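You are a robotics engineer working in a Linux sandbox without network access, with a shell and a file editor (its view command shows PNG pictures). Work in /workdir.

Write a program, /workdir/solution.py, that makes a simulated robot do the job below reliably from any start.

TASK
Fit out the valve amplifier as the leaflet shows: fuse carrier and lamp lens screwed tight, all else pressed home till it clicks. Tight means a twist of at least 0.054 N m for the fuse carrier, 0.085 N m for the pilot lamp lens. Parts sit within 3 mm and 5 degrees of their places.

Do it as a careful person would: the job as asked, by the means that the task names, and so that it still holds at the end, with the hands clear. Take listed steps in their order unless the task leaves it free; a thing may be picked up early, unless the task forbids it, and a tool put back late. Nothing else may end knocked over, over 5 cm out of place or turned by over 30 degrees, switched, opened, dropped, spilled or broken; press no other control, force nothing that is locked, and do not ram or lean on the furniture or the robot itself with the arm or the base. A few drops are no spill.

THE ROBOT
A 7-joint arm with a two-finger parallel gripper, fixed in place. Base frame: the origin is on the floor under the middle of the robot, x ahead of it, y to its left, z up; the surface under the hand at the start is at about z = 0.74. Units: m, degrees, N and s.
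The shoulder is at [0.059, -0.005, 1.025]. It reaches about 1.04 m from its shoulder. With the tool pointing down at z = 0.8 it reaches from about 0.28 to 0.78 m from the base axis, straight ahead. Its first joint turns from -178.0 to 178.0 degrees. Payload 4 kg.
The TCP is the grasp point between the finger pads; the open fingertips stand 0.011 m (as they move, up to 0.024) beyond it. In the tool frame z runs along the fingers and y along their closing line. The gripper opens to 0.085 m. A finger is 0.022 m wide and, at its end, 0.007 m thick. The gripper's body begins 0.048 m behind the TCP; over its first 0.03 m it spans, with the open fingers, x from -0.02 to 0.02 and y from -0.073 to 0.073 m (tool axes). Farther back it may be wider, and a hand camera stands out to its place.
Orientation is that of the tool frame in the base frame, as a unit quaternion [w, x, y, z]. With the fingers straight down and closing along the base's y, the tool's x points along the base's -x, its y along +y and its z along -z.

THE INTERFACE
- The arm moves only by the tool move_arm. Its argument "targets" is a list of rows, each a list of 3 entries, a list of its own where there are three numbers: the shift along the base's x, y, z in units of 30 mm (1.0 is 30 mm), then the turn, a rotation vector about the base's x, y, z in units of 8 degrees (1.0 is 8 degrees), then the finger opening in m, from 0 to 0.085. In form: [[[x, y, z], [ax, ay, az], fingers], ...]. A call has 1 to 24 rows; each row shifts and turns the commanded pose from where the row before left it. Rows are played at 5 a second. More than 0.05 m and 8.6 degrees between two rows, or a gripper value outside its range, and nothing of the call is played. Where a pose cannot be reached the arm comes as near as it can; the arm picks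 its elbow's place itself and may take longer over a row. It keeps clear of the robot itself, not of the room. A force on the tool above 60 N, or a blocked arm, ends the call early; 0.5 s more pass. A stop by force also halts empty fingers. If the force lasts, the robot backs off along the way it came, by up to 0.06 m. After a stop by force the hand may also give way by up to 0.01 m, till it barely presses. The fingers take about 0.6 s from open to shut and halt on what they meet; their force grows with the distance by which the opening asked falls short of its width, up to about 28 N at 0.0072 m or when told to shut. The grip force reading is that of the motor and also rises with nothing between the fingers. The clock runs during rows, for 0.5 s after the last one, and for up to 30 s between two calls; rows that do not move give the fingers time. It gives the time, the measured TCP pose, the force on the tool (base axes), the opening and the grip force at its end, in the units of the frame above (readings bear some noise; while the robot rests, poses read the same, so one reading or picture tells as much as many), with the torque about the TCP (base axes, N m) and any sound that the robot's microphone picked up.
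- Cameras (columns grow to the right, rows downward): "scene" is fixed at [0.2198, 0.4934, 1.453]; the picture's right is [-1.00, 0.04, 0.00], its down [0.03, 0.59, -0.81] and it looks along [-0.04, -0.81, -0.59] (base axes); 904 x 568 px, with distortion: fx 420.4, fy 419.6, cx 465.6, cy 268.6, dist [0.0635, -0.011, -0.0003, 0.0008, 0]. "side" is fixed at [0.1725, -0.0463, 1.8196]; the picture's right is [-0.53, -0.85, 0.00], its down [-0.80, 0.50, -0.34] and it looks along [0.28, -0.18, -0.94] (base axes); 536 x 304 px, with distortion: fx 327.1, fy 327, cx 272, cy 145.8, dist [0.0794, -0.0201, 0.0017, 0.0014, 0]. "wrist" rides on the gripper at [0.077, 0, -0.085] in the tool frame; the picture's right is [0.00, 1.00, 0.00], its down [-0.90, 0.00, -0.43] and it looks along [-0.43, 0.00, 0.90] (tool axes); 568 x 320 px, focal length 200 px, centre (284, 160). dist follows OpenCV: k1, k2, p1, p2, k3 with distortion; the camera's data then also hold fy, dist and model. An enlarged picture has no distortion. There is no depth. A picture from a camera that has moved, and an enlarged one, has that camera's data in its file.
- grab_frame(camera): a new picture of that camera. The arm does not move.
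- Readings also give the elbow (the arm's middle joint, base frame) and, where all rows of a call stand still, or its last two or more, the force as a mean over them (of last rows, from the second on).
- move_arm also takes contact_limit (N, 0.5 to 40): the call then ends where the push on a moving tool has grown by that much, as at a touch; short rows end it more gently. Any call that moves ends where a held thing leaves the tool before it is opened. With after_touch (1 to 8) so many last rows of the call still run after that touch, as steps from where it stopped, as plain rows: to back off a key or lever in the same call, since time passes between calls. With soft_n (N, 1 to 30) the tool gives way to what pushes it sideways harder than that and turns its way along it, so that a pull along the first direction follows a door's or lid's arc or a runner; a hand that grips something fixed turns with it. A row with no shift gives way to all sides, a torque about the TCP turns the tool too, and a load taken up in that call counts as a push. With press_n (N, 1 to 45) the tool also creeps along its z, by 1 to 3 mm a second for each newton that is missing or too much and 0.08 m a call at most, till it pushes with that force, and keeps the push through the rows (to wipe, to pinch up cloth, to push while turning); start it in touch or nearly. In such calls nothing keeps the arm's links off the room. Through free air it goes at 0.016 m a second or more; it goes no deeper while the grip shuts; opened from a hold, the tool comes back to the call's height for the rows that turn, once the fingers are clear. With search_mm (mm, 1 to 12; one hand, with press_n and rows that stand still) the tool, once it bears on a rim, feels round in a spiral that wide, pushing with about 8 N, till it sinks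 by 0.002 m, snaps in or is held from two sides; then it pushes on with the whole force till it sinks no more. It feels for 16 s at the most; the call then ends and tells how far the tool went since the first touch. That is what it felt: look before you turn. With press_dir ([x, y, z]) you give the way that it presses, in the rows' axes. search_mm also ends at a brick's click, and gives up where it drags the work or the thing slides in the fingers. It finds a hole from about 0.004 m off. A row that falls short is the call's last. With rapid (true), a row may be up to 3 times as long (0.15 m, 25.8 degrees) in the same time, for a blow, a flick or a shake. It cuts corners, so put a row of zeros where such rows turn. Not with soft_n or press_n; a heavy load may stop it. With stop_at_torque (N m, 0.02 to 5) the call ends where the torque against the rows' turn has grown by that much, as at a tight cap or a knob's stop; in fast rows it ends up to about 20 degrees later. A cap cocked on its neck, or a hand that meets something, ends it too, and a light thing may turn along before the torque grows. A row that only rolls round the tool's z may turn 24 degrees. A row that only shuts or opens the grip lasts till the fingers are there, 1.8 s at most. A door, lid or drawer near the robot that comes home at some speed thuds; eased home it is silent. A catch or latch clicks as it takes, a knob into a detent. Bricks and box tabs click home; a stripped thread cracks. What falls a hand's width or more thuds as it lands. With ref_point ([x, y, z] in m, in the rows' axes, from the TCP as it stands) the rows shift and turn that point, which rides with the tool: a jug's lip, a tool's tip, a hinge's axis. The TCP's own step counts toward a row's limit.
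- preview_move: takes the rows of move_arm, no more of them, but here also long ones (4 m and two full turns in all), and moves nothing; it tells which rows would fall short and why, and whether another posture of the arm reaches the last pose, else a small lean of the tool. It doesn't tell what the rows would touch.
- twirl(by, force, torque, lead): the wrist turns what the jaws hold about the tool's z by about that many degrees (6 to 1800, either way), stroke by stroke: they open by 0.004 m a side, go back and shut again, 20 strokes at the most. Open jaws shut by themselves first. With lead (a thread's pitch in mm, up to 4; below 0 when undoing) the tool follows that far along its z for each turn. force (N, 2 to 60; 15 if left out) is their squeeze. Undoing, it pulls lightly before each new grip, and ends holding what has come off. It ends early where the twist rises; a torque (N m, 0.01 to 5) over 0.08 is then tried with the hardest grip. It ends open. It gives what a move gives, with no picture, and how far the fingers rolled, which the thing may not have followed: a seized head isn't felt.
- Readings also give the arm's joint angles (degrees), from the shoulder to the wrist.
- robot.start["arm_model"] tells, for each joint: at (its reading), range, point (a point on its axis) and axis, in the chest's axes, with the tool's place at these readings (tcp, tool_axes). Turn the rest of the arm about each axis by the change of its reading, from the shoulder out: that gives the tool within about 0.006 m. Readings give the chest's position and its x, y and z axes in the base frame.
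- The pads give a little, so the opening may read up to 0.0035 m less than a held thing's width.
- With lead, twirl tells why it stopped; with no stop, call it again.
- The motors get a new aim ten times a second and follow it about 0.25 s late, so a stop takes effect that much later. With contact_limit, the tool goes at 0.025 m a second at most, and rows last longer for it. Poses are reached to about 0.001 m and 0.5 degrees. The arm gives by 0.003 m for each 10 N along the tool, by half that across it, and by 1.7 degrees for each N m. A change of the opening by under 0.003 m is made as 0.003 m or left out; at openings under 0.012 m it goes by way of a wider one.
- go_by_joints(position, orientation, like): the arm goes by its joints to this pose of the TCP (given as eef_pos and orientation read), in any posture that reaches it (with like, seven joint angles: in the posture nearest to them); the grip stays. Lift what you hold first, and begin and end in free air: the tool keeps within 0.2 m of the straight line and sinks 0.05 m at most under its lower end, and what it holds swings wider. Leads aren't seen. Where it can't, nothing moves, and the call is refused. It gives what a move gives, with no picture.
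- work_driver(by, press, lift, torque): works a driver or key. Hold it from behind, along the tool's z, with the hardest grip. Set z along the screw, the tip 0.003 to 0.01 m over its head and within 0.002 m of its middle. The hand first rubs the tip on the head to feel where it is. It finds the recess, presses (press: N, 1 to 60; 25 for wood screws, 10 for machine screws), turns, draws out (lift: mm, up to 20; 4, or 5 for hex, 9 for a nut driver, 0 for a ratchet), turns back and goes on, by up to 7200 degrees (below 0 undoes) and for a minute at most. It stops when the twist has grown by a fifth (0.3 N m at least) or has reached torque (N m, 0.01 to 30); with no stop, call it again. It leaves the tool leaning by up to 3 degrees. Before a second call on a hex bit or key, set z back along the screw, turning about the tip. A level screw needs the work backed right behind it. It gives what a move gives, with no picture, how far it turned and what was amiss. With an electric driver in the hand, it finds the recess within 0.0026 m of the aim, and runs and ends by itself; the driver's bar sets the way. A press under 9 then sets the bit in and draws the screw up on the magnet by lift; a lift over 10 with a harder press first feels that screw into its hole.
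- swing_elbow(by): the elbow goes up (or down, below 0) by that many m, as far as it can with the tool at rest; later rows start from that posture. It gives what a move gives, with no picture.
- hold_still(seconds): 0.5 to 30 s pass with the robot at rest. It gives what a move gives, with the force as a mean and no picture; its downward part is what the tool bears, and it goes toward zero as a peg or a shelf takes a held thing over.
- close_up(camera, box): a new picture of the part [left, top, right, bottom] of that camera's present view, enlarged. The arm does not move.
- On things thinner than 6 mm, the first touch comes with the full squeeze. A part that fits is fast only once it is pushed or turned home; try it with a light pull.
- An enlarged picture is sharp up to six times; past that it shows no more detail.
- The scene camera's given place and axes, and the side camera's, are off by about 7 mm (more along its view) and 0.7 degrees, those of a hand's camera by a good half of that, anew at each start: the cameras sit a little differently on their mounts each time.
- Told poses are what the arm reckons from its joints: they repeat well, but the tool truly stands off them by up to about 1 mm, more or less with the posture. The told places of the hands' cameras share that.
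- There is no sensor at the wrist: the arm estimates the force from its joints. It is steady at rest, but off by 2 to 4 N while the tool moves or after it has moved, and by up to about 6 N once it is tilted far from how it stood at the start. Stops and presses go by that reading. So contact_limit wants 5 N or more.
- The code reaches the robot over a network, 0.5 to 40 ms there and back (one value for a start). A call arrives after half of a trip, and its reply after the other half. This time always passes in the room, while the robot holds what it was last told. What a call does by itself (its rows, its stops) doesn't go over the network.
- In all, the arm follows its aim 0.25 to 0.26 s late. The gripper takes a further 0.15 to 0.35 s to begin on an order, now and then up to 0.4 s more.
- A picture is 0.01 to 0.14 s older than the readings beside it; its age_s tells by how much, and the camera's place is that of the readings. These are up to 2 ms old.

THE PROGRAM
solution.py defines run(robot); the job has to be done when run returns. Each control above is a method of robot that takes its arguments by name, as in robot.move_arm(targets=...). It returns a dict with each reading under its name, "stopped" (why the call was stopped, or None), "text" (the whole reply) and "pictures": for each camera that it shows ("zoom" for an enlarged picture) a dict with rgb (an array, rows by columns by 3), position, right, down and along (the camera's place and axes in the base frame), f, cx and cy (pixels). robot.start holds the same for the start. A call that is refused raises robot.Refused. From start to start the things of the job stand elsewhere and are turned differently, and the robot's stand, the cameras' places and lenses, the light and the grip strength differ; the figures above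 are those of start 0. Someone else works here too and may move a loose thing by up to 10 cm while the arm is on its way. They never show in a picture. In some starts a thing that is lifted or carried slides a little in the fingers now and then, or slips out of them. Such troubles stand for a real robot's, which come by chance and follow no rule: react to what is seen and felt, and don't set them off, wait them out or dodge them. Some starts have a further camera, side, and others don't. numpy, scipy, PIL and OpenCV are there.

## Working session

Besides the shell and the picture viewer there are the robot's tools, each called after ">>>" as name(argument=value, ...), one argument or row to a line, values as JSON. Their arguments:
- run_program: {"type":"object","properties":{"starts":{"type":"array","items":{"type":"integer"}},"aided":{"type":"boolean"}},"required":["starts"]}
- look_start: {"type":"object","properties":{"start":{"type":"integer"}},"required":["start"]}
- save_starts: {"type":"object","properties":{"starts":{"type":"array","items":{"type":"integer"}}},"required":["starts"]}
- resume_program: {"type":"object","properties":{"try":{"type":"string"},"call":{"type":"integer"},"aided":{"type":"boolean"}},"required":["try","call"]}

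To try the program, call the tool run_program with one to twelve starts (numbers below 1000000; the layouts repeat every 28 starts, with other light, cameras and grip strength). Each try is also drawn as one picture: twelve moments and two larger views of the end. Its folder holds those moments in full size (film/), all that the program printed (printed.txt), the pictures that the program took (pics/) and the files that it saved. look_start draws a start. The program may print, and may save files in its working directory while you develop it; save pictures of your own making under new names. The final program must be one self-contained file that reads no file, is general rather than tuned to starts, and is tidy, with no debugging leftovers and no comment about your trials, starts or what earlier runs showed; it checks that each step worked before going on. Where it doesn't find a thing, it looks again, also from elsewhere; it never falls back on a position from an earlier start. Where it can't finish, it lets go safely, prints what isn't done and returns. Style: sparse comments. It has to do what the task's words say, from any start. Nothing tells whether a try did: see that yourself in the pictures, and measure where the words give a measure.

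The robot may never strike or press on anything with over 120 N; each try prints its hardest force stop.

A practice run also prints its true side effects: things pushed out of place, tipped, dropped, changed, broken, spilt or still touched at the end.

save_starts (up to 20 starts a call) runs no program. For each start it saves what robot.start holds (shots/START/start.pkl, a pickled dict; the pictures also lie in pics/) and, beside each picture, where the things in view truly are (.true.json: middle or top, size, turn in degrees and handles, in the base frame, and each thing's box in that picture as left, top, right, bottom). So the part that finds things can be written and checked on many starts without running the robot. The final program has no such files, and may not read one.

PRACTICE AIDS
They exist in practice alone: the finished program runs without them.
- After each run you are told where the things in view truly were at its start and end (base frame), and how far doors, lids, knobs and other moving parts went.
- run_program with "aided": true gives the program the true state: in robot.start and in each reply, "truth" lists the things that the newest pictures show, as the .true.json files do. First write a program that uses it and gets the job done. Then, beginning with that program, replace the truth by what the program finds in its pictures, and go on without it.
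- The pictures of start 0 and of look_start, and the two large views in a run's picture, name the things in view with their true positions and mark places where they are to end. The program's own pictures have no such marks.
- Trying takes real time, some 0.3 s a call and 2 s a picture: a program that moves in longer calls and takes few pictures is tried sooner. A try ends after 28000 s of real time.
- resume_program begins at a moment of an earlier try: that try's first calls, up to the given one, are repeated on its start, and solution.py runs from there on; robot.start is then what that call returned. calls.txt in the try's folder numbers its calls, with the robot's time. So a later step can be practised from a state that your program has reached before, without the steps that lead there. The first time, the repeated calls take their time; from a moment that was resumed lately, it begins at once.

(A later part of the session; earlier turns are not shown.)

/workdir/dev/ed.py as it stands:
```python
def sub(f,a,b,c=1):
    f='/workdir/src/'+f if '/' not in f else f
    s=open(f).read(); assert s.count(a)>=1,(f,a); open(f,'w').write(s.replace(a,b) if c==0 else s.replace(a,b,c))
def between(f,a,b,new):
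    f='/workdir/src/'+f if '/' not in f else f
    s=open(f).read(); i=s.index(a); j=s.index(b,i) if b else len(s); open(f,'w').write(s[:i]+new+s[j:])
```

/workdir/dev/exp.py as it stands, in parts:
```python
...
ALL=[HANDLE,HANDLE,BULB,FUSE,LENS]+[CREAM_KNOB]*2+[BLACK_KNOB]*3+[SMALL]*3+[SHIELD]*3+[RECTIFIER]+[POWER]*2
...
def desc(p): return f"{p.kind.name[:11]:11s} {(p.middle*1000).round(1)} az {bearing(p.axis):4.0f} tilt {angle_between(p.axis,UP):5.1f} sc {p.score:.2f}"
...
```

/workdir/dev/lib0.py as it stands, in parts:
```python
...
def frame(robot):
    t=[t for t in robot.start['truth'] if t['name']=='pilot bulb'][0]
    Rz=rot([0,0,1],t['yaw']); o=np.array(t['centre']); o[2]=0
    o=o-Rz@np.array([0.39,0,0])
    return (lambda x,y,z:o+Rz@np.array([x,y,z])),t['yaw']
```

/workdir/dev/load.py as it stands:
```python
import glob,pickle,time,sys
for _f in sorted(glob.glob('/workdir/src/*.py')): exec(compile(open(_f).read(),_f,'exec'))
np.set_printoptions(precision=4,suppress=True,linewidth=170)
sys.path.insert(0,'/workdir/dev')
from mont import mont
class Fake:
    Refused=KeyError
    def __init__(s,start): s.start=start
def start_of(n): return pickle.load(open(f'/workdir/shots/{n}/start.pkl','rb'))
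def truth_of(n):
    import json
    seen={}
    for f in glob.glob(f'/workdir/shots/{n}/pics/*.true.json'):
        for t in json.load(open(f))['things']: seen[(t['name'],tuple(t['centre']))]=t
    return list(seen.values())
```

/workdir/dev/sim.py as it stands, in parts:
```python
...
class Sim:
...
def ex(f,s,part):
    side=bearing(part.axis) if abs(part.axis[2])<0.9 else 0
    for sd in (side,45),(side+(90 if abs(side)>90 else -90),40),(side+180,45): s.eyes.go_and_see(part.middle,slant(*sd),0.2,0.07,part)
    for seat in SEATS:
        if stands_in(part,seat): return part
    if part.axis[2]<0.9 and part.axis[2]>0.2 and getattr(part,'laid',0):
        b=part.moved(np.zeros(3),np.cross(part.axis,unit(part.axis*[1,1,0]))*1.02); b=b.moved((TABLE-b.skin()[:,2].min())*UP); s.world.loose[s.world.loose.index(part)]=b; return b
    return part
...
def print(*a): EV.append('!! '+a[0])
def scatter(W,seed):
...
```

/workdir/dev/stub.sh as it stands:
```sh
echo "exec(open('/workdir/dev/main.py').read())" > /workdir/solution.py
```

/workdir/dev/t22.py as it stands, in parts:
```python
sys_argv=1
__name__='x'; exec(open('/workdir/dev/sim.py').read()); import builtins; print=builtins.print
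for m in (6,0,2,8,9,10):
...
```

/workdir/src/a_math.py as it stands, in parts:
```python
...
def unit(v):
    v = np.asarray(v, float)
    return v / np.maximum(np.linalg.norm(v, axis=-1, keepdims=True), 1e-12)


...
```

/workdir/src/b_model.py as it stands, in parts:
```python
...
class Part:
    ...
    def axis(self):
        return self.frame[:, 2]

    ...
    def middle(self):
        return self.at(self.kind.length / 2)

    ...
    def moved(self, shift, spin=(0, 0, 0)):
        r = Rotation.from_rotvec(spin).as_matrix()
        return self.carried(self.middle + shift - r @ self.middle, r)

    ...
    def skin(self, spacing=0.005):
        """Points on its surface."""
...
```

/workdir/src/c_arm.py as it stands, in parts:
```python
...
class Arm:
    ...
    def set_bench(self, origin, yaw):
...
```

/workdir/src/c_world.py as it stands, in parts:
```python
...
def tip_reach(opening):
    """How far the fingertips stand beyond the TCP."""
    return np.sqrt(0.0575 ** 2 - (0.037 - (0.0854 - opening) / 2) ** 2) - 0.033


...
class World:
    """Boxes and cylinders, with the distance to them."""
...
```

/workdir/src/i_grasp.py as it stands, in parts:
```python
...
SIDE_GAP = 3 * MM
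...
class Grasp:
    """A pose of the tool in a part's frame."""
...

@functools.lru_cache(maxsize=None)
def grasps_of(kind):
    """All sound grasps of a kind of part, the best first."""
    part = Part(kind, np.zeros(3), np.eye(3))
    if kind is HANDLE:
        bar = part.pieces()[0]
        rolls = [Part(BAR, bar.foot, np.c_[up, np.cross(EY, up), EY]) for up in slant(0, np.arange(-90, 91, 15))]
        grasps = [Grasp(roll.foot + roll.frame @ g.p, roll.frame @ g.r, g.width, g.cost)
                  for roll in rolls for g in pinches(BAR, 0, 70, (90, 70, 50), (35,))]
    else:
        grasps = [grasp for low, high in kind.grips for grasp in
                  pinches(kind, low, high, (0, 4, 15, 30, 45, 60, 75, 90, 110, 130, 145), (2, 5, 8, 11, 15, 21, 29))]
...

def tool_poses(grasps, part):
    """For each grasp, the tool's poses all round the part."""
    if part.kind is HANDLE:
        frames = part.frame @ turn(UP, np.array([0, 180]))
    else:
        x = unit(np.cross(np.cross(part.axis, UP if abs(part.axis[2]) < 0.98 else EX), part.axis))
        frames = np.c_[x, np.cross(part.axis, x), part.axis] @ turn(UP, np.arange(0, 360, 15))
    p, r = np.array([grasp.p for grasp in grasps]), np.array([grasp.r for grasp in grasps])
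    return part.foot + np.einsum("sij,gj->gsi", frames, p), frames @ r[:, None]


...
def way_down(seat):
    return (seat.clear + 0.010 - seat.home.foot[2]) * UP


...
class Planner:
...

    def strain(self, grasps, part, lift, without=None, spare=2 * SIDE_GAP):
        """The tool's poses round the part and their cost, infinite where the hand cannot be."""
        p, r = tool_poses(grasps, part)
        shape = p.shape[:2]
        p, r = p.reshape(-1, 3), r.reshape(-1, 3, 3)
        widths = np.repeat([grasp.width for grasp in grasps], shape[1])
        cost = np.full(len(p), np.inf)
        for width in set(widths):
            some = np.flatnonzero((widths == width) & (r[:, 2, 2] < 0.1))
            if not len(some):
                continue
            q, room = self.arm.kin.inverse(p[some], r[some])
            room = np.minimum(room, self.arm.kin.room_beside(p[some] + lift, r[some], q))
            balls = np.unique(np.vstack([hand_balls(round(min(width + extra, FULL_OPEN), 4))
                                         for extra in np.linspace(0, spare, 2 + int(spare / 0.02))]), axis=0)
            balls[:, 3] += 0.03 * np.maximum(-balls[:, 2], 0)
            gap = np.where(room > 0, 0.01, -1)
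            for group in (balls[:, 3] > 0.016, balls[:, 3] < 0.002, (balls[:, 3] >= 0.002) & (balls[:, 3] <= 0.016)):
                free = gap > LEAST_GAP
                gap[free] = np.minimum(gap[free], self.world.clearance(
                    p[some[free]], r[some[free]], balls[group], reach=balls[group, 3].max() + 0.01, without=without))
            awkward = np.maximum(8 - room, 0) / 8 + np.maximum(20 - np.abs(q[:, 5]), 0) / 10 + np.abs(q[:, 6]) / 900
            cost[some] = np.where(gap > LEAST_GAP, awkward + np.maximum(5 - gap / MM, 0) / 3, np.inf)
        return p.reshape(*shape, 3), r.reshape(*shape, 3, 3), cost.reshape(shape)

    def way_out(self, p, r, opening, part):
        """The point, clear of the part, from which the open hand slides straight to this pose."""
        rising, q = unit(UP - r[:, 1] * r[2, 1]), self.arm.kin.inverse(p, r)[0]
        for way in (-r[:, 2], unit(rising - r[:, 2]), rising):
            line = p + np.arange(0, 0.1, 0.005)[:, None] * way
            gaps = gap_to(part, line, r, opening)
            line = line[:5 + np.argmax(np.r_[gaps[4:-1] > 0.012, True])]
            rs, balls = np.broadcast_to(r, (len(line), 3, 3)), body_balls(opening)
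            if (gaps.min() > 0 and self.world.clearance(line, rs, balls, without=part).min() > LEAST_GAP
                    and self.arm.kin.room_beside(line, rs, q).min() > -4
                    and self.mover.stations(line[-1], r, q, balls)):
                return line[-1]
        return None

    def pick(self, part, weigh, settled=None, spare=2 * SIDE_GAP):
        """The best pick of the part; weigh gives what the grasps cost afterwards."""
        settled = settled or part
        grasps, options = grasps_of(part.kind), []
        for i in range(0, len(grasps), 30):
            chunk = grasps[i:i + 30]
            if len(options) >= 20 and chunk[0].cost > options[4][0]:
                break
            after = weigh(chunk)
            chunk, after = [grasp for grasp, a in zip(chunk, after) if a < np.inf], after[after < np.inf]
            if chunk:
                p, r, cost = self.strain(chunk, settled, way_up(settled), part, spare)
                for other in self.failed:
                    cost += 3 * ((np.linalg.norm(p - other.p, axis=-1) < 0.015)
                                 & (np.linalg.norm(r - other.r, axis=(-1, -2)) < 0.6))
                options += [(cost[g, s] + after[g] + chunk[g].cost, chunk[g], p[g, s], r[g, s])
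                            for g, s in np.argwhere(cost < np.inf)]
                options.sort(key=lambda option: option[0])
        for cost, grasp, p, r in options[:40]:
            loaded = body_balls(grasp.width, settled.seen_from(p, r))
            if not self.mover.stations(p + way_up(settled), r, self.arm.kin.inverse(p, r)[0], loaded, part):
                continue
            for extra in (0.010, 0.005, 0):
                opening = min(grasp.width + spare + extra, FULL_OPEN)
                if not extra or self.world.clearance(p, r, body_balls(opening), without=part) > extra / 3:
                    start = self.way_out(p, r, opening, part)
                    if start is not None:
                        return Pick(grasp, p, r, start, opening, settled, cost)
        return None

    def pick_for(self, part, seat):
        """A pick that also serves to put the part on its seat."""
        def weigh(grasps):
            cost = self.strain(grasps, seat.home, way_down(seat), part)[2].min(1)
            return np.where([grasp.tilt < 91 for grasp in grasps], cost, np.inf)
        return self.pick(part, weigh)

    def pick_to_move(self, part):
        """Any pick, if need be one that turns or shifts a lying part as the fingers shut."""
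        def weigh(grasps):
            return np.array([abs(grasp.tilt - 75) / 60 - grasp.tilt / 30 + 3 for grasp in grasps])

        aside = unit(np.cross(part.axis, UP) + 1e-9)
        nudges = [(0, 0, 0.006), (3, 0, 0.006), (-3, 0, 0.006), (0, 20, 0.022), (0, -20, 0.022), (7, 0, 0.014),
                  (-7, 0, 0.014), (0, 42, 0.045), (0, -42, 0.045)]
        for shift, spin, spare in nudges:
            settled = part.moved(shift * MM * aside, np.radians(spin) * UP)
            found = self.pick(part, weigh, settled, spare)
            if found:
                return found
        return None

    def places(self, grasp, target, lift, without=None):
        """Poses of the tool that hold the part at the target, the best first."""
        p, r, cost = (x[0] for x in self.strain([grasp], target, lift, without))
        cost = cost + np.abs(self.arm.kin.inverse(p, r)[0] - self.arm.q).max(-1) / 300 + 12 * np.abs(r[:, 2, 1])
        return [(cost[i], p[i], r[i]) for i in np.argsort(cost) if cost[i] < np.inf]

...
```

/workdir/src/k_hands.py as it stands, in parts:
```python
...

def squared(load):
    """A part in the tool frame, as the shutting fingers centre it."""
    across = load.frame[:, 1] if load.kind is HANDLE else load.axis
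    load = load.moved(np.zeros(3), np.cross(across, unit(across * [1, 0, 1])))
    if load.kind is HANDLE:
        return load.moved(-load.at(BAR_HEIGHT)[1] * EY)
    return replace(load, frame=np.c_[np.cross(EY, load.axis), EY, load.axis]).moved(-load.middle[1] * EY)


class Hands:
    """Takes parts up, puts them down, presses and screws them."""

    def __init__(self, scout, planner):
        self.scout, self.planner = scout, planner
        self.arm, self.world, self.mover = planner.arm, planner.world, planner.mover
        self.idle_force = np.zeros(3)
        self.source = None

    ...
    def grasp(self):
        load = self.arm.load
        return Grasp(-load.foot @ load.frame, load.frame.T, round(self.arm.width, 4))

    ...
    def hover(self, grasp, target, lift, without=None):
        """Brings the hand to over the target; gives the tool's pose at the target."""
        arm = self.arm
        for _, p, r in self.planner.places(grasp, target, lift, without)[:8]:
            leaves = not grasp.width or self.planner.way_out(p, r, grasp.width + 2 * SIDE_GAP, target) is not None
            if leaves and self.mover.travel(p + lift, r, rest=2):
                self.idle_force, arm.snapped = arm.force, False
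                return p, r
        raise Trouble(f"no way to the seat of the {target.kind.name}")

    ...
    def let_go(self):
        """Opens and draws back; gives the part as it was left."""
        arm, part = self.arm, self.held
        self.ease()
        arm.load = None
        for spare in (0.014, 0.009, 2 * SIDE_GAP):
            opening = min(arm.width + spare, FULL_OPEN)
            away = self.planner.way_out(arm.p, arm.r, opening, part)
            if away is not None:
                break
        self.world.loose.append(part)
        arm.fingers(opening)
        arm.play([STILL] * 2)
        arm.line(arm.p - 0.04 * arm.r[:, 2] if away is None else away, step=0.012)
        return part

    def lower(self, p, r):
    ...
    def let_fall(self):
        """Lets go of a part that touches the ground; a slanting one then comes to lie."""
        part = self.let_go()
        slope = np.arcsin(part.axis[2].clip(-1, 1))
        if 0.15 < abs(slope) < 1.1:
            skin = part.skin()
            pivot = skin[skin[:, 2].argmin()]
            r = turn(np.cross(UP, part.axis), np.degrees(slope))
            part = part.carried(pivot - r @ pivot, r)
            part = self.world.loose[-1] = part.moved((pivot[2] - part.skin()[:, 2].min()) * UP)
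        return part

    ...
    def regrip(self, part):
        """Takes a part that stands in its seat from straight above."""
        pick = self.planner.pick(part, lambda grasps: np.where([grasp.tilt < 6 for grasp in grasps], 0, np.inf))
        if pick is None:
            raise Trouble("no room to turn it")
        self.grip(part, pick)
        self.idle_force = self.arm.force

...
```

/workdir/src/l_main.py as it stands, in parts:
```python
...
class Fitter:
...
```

View /workdir/tmp/a.png

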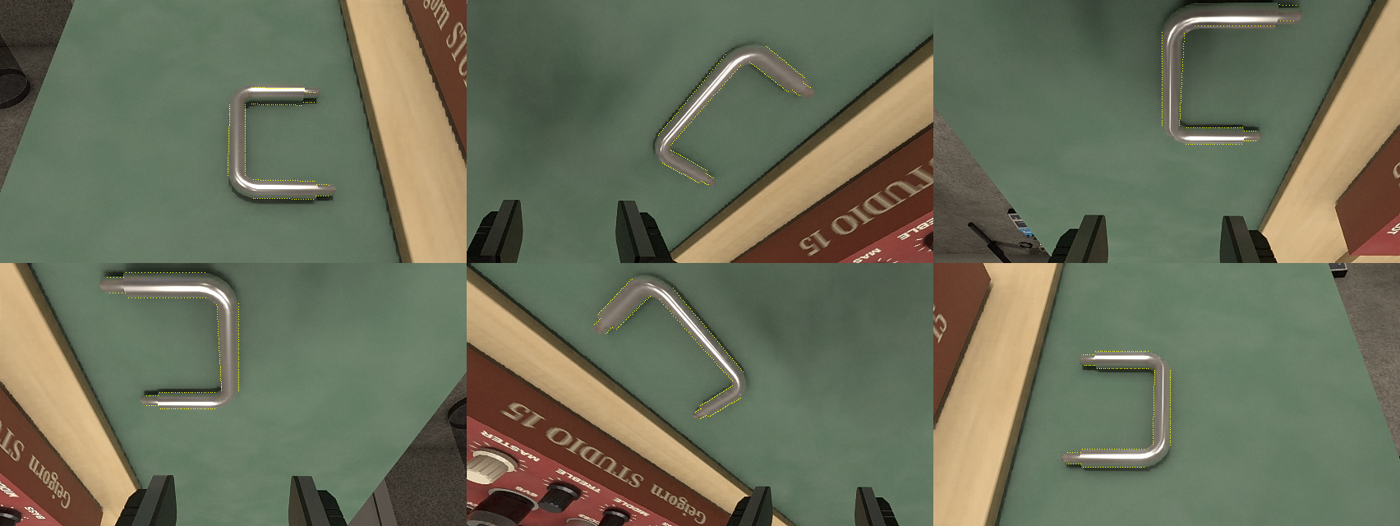

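```bash
cd /workdir; python3 - <<'E'
exec(open('/workdir/dev/ed.py').read())
sub('k_hands.py','part.moved((pivot[2] - part.skin()','part.moved((max(pivot[2], TABLE) - part.skin()')
between('/workdir/dev/sim.py',"    if part.axis[2]<0.9 and part.axis[2]>0.2","    return part\npatch",'')
E
export OMP_NUM_THREADS=1 OPENBLAS_NUM_THREADS=1; ls dev/cal*.pkl | tr '\n' ' '; ls data/*/found.pkl | tr '\n' ' '; time (python3 dev/sim.py '[(6,6,0)]+[(n,n,1) for n in (0,1,2,4,6,8,9,10,12,13)]' -q > tmp/s0.txt 2>&1 & python3 dev/sim.py '[(n,m,2) for n,m in zip((0,1,2,4,6,8,9,10,12,13),(13,12,10,9,8,6,4,2,1,0))]' -q > tmp/s1.txt 2>&1; wait); cat tmp/s0.txt tmp/s1.txt | cut -c1-150
```

```text
dev/cal0.pkl dev/cal1.pkl dev/cal10.pkl dev/cal12.pkl dev/cal13.pkl dev/cal2.pkl dev/cal4.pkl dev/cal6.pkl dev/cal8.pkl dev/cal9.pkl data/0/found.pkl data/1/found.pkl data/10/found.pkl data/12/found.pkl data/13/found.pkl data/2/found.pkl data/4/found.pkl data/6/found.pkl data/8/found.pkl data/9/found.pkl == 6 6 0 open 0 cpu 23 motion 627
== 0 0 1 open 0 cpu 20 motion 619
== 1 1 1 open 1 cpu 57 motion 608
    !! fuse carrier, FUSE: the fuse carrier is out of the hand's reach x9
== 2 2 1 open 0 cpu 25 motion 592
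== 4 4 1 open 0 cpu 29 motion 616
== 6 6 1 open 0 cpu 19 motion 585
== 8 8 1 open 0 cpu 17 motion 577
== 9 9 1 open 0 cpu 14 motion 541
== 10 10 1 open 1 cpu 54 motion 622
    !! fuse carrier, FUSE: the fuse carrier is out of the hand's reach x9
== 12 12 1 open 0 cpu 16 motion 518
== 13 13 1 open 1 cpu 65 motion 616
    !! fuse carrier, FUSE: the fuse carrier is out of the hand's reach x9
== 0 13 2 open 0 cpu 20 motion 588
== 1 12 2 open 0 cpu 20 motion 573
== 2 10 2 open 0 cpu 18 motion 544
== 4 9 2 open 0 cpu 27 motion 617
== 6 8 2 open 0 cpu 21 motion 574
== 8 6 2 open 0 cpu 16 motion 574
== 9 4 2 open 0 cpu 15 motion 575
== 10 2 2 open 0 cpu 18 motion 530
== 12 1 2 open 0 cpu 25 motion 632
== 13 0 2 open 0 cpu 20 motion 606
real	6m57.680s
user	10m23.224s
sys	0m0.827s
```

```bash
cd /workdir; cat > dev/t29.py <<'E'
import sys; A=sys.argv[:]; sys.argv=['x']; __name__='x'
exec(open('/workdir/dev/sim.py').read())
import builtins
for n,m,seed in eval(A[1]):
    W=World(); W.loose=[Part(KN[k],f,a,s) for k,f,a,s in pickle.load(open(f'data/{n}/found.pkl','rb'))]; W.heaps=pickle.load(open(f'data/{n}/heap.pkl','rb')); W.unseen=[]
    old=[p for p in W.loose if p.kind is FUSE][0]; scatter(W,seed); p=[p for p in W.loose if p.kind is FUSE][0]
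    R=Sim(m); F=Fitter(R); o,yaw,_=pickle.load(open(f'/workdir/dev/cal{m}.pkl','rb')); F.arm.set_bench(o,yaw)
    builtins.print(n,desc(old),'->',desc(p),'shoulder',F.arm.kin.shoulder.round(2))
E
python3 dev/t29.py '[(1,1,1),(10,10,1),(13,13,1)]'; python3 - <<'E'
exec(open('/workdir/dev/exp.py').read())
KN={k.name:k for k in ALL}
for n in (0,1,2,4,6,8,9,10,12,13):
    print(n,[desc(Part(KN[k],f,a,s))[12:-8] for k,f,a,s in pickle.load(open(f'data/{n}/found.pkl','rb')) if k in('fuse carrier','pilot bulb')])
E
```

```text
1 fuse carrie [386.2  47.  777.6] az -136 tilt   5.6 sc 0.51 -> fuse carrie [339.2  48.7 763.1] az   71 tilt  90.0 sc 0.30 shoulder [ 0.12 -0.62  1.02]
10 fuse carrie [385.9  46.9 777.2] az  -97 tilt   5.7 sc 0.58 -> fuse carrie [338.9  48.7 763.1] az   71 tilt  90.0 sc 0.30 shoulder [ 0.07 -0.62  1.02]
13 fuse carrie [449.5  12.8 747.7] az  -55 tilt  82.6 sc 0.54 -> fuse carrie [440.4  74.8 749.2] az  -67 tilt  90.0 sc 0.30 shoulder [ 0.06 -0.67  1.02]
0 ['[430.7  -4.1 756.2] az    3 tilt 112.0', '[384.9 -14.6 788. ] az  -72 tilt  10.2']
1 ['[386.2  47.  777.6] az -136 tilt   5.6', '[385.2 -15.2 788.3] az -147 tilt   4.1']
2 ['[456.6 -60.1 749.4] az -180 tilt  91.8', '[384.8 -14.8 788.2] az -100 tilt   5.9']
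4 ['[451.9 104.5 751.4] az  -61 tilt  98.1', '[384.7 -14.4 788. ] az  -75 tilt  10.8']
6 ['[236.3 109.2 762.2] az  -47 tilt  85.5', '[384.9 -14.6 788. ] az  -64 tilt  13.6']
8 ['[453.2  84.5 748.7] az  -10 tilt  89.7', '[384.8 -14.3 788. ] az  -90 tilt  12.3']
9 ['[461.2  -7.3 749.2] az  154 tilt  91.1', '[385.8 -15.2 788.1] az  -93 tilt   2.8']
10 ['[385.9  46.9 777.2] az  -97 tilt   5.7', '[385.1 -14.7 788.1] az  -83 tilt   9.1']
12 ['[456.   26.2 749. ] az  -30 tilt  90.8', '[385.7 -15.2 788.4] az -156 tilt   4.0']
13 ['[449.5  12.8 747.7] az  -55 tilt  82.6', '[385.2 -15.  788.2] az -114 tilt   5.8']
```

```bash
cd /workdir; dev/L 017_start6 "examine #10 " "examine #12" 200 | cut -c1-150 | head -30
```

```text
  examine #10 fuse carrie [ 400.7 -289.2  749.1] az  -90 tilt  92.0 sc 0.31 err [0.9 0.1 0.4] tilt 92.0/90 moved [0.9 0.3 1.7] 2
  take tilt  45 cam- w 18 open 34 h 31 lean  47 cost 5.1 at [ 400.7 -316.2  767.8]
c90 t185 1  p [ 400.4 -249.2  846.8] F [ 0.6 -0.1 -1. ] w 33.2 J [-69, 61, 15, 52, 4, 94, 34] 
c91 t190 23  p [ 400.2 -331.4  782.2] F [ 1.4 -0.5 -1.1] w 33.2 J [-149, 61, -46, 125, 57, -9, 23] 
  confirm #11 region 0.42 off [ 0.3 -0.3 -1. ] edge 0.33 off [ 0.4 -0.3  0. ] err [0.9 0.1 0.4] tilt 92.0/90
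c93 t192 4 {'contact_limit': 8} p [ 401.1 -315.9  767.3] F [ 2.  -1.6  0. ] w 33.2 J [-144, 62, -42, 123, 55, -13, 24] 
c94 t193 1  p [ 401.  -315.9  767.3] F [ 1.8 -1.3  0.1] w 18.8 J [-143, 61, -41, 124, 54, -14, 25] 
c95 t194 4  p [ 401.5 -316.2  775.5] F [ 0.8 -0.1 -1.5] w 18.8 J [-144, 60, -42, 124, 55, -12, 24] 
PRINT fuse carrier, FUSE: no way to the seat of the fuse carrier
c96 t195 2  p [ 401.3 -316.1  775.3] F [ 0.8 -0.3 -1.4] w 18.8 J [-144, 60, -42, 124, 55, -12, 24] 
  put_down
c97 t198 swing_elbow  {'by': 0.15} p [ 401.3 -315.9  775.7] F [ 0.9 -1.6 -1. ] w 18.8 J [-122, 50, -10, 124, 74, -38, -4] ['out of reach, approached a
c98 t200 8  p [ 399.8 -315.9  787.1] F [ 2.1 -0.7 -0.3] w 18.8 J [-121, 47, -10, 124, 77, -35, -10] 
c99 t202 9 {'contact_limit': 6} p [ 399.9 -315.5  767.9] F [ 1.2 -1.5  0.9] w 18.8 J [-120, 50, -9, 124, 74, -36, -5] ["stopped in row 8: touch; 
c100 t203 2  p [ 399.9 -316.4  768.1] F [ 1. -1.  0.] w 18.8 J [-120, 50, -9, 124, 74, -36, -5] 
c101 t204 1  p [ 399.9 -316.4  768. ] F [ 1.3 -1.  -0.1] w 32.4 J [-121, 50, -10, 124, 75, -36, -7] 
c102 t205 2  p [ 399.9 -316.4  768.1] F [ 1.4 -1.  -0.1] w 32.4 J [-121, 50, -10, 124, 75, -36, -7] 
c103 t206 4  p [ 399.6 -331.1  782.6] F [ 0.4  0.1 -1. ] w 32.4 J [-123, 48, -10, 125, 79, -36, -9] 
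  put at fuse carrie [ 400.  -289.5  748.8] az  -90 tilt  90.0 sc 0.31
c104 t212 24  p [ 353.4 -360.2  839.1] F [ 0.9 -1.2 -0.3] w 32.4 J [-109, 34, -20, 106, 2, 44, -74] 
c106 t213 swing_elbow  {'by': 0.15} p [ 353.4 -360.4  839.1] F [ 0.6 -1.3  0.4] w 32.4 J [-100, 33, -8, 106, -8, 45, -65] ['out of reach, approached a
c107 t215 9  p [ 422.6 -289.3  853.6] F [ 0.7 -1.3  0.7] w 32.4 J [-102, 50, -14, 70, -3, 75, -42] 
c109 t220 17  p [ 400.2 -249.5  848.7] F [1.  0.2 0.7] w 32.4 J [-83, 62, -22, 50, 30, 98, 19] 
  examine #12 fuse carrie [ 400.7 -290.8  749.1] az  -89 tilt  92.2 sc 0.26 err [ 0.9 -0.1  0.4] tilt 92.2/90 moved [ 0.7 -1.3  0.3] 2
```

```bash
cd /workdir; cat > /tmp/e.py <<'E'
exec(open('/workdir/dev/ed.py').read())
sub('i_grasp.py','''def tool_poses''','''@functools.lru_cache(maxsize=None)
def end_grasps_of(kind):
    """Grasps of a short part from end to end, good only to move it."""
    if kind.length > 0.062:
        return []
    return [Grasp(kind.length / 2 * UP + aside * MM * EY + (tip_reach(kind.length) - 0.005) * EX,
                  np.c_[-side * EY, side * UP, -EX], round(kind.length, 4), 3 + abs(aside) / 7)
            for aside in (0, 3.5, -3.5, 7, -7) for side in (1, -1)]


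def tool_poses''')
sub('i_grasp.py','''    def strain(self, grasps, part, lift, without=None, spare=2 * SIDE_GAP):''','''    def strain(self, grasps, part, lift, without=None, spare=2 * SIDE_GAP, least=LEAST_GAP):''')
sub('i_grasp.py','gap = np.where(room > 0, 0.01, -1)','gap = np.where(room > 3 * (least - LEAST_GAP) / MM, 0.01, -1)')
sub('i_grasp.py','free = gap > LEAST_GAP','free = gap > least')
sub('i_grasp.py','np.where(gap > LEAST_GAP, awkward','np.where(gap > least, awkward')
sub('i_grasp.py','def way_out(self, p, r, opening, part):','def way_out(self, p, r, opening, part, least=LEAST_GAP):')
sub('i_grasp.py','without=part).min() > LEAST_GAP\n','without=part).min() > least\n')
sub('i_grasp.py','self.strain([grasp], target, lift, without))','self.strain([grasp], target, lift, without, least=0))')
sub('i_grasp.py','''    def pick(self, part, weigh, settled=None, spare=2 * SIDE_GAP):
        """The best pick of the part; weigh gives what the grasps cost afterwards."""
        settled = settled or part
        grasps, options = grasps_of(part.kind), []
''','''    def pick(self, part, grasps, weigh, settled=None, spare=2 * SIDE_GAP):
        """The best pick of the part; weigh gives what the grasps cost afterwards."""
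        settled, options = settled or part, []
''')
between('i_grasp.py','    def pick_for','    def places','''    def pick_for(self, part, seat):
        """A pick that also serves to put the part on its seat."""
        return self.pick(part, [grasp for grasp in grasps_of(part.kind) if grasp.tilt < 91],
                         lambda grasps: self.strain(grasps, seat.home, way_down(seat), part)[2].min(1))

    def pick_to_move(self, part):
        """Any pick, if need be one that turns or shifts a lying part as the fingers shut."""
        def weigh(grasps):
            return np.array([abs(grasp.tilt - 75) / 60 - grasp.tilt / 30 + 3 for grasp in grasps])

        aside = unit(np.cross(part.axis, UP) + 1e-9)
        sides, ends = grasps_of(part.kind), end_grasps_of(part.kind)
        ways = [(sides, 0, 0, 6), (sides, 3, 0, 6), (sides, 0, 20, 22), (ends, 0, 0, 6), (sides, 7, 0, 14),
                (sides, 0, 42, 45)]  # shift, turn and spare opening
        for grasps, shift, spin, spare in ways:
            for sign in (1, -1) if shift or spin else (0,):
                settled = part.moved(sign * shift * MM * aside, np.radians(sign * spin) * UP)
                found = self.pick(part, grasps, weigh, settled, spare * MM)
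                if found:
                    return found
        return None

''')
between('k_hands.py','def squared','class Hands','''def squared(load):
    """A part in the tool frame, as the shutting fingers centre it."""
    across = load.frame[:, 1] if load.kind is HANDLE else load.axis
    endwise = abs(across[1]) > 0.7
    load = load.moved(np.zeros(3), np.cross(across, unit(across * (EY if endwise else 1 - EY))))
    if load.kind is HANDLE:
        return load.moved(-load.at(BAR_HEIGHT)[1] * EY)
    y = EX if endwise else EY
    return replace(load, frame=np.c_[np.cross(y, load.axis), y, load.axis]).moved(-load.middle[1] * EY)


''')
sub('k_hands.py','''            leaves = not grasp.width or self.planner.way_out(p, r, grasp.width + 2 * SIDE_GAP, target) is not None
''','''            leaves = not grasp.width or self.planner.way_out(p, r, grasp.width + 2 * SIDE_GAP, target, 0) is not None
''')
sub('k_hands.py','''        for spare in (0.014, 0.009, 2 * SIDE_GAP):
            opening = min(arm.width + spare, FULL_OPEN)
            away = self.planner.way_out(arm.p, arm.r, opening, part)
''','''        for spare, least in ((0.014, LEAST_GAP), (0.009, LEAST_GAP), (2 * SIDE_GAP, LEAST_GAP), (2 * SIDE_GAP, -MM)):
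            opening = min(arm.width + spare, FULL_OPEN)
            away = self.planner.way_out(arm.p, arm.r, opening, part, least)
''')
sub('k_hands.py','''        pick = self.planner.pick(part, lambda grasps: np.where([grasp.tilt < 6 for grasp in grasps], 0, np.inf))
''','''        upright = [grasp for grasp in grasps_of(part.kind) if grasp.tilt < 6]
        pick = self.planner.pick(part, upright, lambda grasps: np.zeros(len(grasps)))
''')
E
python3 /tmp/e.py; export OMP_NUM_THREADS=1 OPENBLAS_NUM_THREADS=1; time (python3 dev/sim.py '[(6,6,0),(1,1,1),(13,13,1)]'  > tmp/s0.txt 2>&1 & python3 dev/sim.py '[(13,13,0),(4,4,0),(10,10,1)]' > tmp/s1.txt 2>&1; wait); cat tmp/s0.txt tmp/s1.txt | cut -c1-150
```

```text
== 6 6 0 open 0 cpu 23 motion 627
    put handle      [  50.  -232.8  746. ] az  -90 tilt  90.0 
    grip fuse carrie [236.3 109.2 762.2] az  -47 tilt  85.5 tilt  60 cam- w 18 open 29 lean  26 cost 5.7 
    put fuse carrie [ 400.  -290.   749.2] az  -90 tilt  90.0 
    put power valve [-300.  -260.   755.9] az  -90 tilt  90.0 
    grip handle      [  50.  -232.8  746. ] az  -90 tilt  90.0 tilt  90 cam- w 12 open 23 lean  40 cost 6.3 
== 1 1 1 open 1 cpu 63 motion 608
    !! fuse carrier, FUSE: the fuse carrier is out of the hand's reach x9
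    grip valve shiel [-482.5 -141.8  753.9] az  100 tilt  90.0 tilt 145 cam+ w 28 open 34 lean  56 cost 6.3 
    put valve shiel [-250.  -260.   753.9] az -120 tilt  90.0 
    grip power valve [-451.8   74.2  755.2] az   86 tilt  90.7 tilt 145 cam+ w 32 open 38 lean  54 cost 6.8 
    put power valve [-200.  -230.   755.9] az   30 tilt  90.0 
== 13 13 1 open 1 cpu 72 motion 616
    !! fuse carrier, FUSE: the fuse carrier is out of the hand's reach x9
    grip power valve [-225.8   57.2  769.5] az  132 tilt  91.3 tilt 130 cam+ w 29 open 35 lean  41 cost 8.9 
    put power valve [-200.  -230.   755.9] az -150 tilt  90.0 
== 13 13 0 open 0 cpu 18 motion 545
    grip fuse carrie [449.5  12.8 747.7] az  -55 tilt  82.6 tilt  45 cam- w 18 open 29 lean  38 cost 6.0 
    grip power valve [-225.8   57.2  769.5] az  132 tilt  91.3 tilt 130 cam+ w 29 open 35 lean  41 cost 8.9 
    put power valve [-200.  -230.   755.9] az -150 tilt  90.0 
== 4 4 0 open 0 cpu 22 motion 596
    put fuse carrie [ 400.  -290.   749.2] az  -60 tilt  90.0 
    grip power valve [-486.7  105.2  755. ] az   21 tilt  92.1 tilt  45 cam- w 29 open 84 lean  47 cost 5.0 
    put power valve [-200.  -230.   755.9] az  -90 tilt  90.0 
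    grip power valve [-206.3  -71.4  769.3] az  -89 tilt  90.6 tilt  75 cam+ w 29 open 84 lean  21 cost 5.8 
    put power valve [-200.  -230.   755.9] az  -90 tilt  90.0 
== 10 10 1 open 1 cpu 52 motion 622
    !! fuse carrier, FUSE: the fuse carrier is out of the hand's reach x9
    put rectifier   [-250.  -230.   759.5] az  -90 tilt  90.0 
    put power valve [-250.  -230.   755.9] az  -90 tilt  90.0 
real	2m59.393s
user	4m37.944s
sys	0m0.591s
```

```bash
cd /workdir; echo '{"cached":0,"limit":3600,"same":4}' > dev/cfg.json; sh dev/stub.sh; python3 -c "
exec(open('/workdir/dev/main.py').read())"; rm -f log.txt; du -sh runs; df -h . | tail -1
```

```text
3.2G	runs
/dev/vda        252G  4.8G   77G   6% /
```

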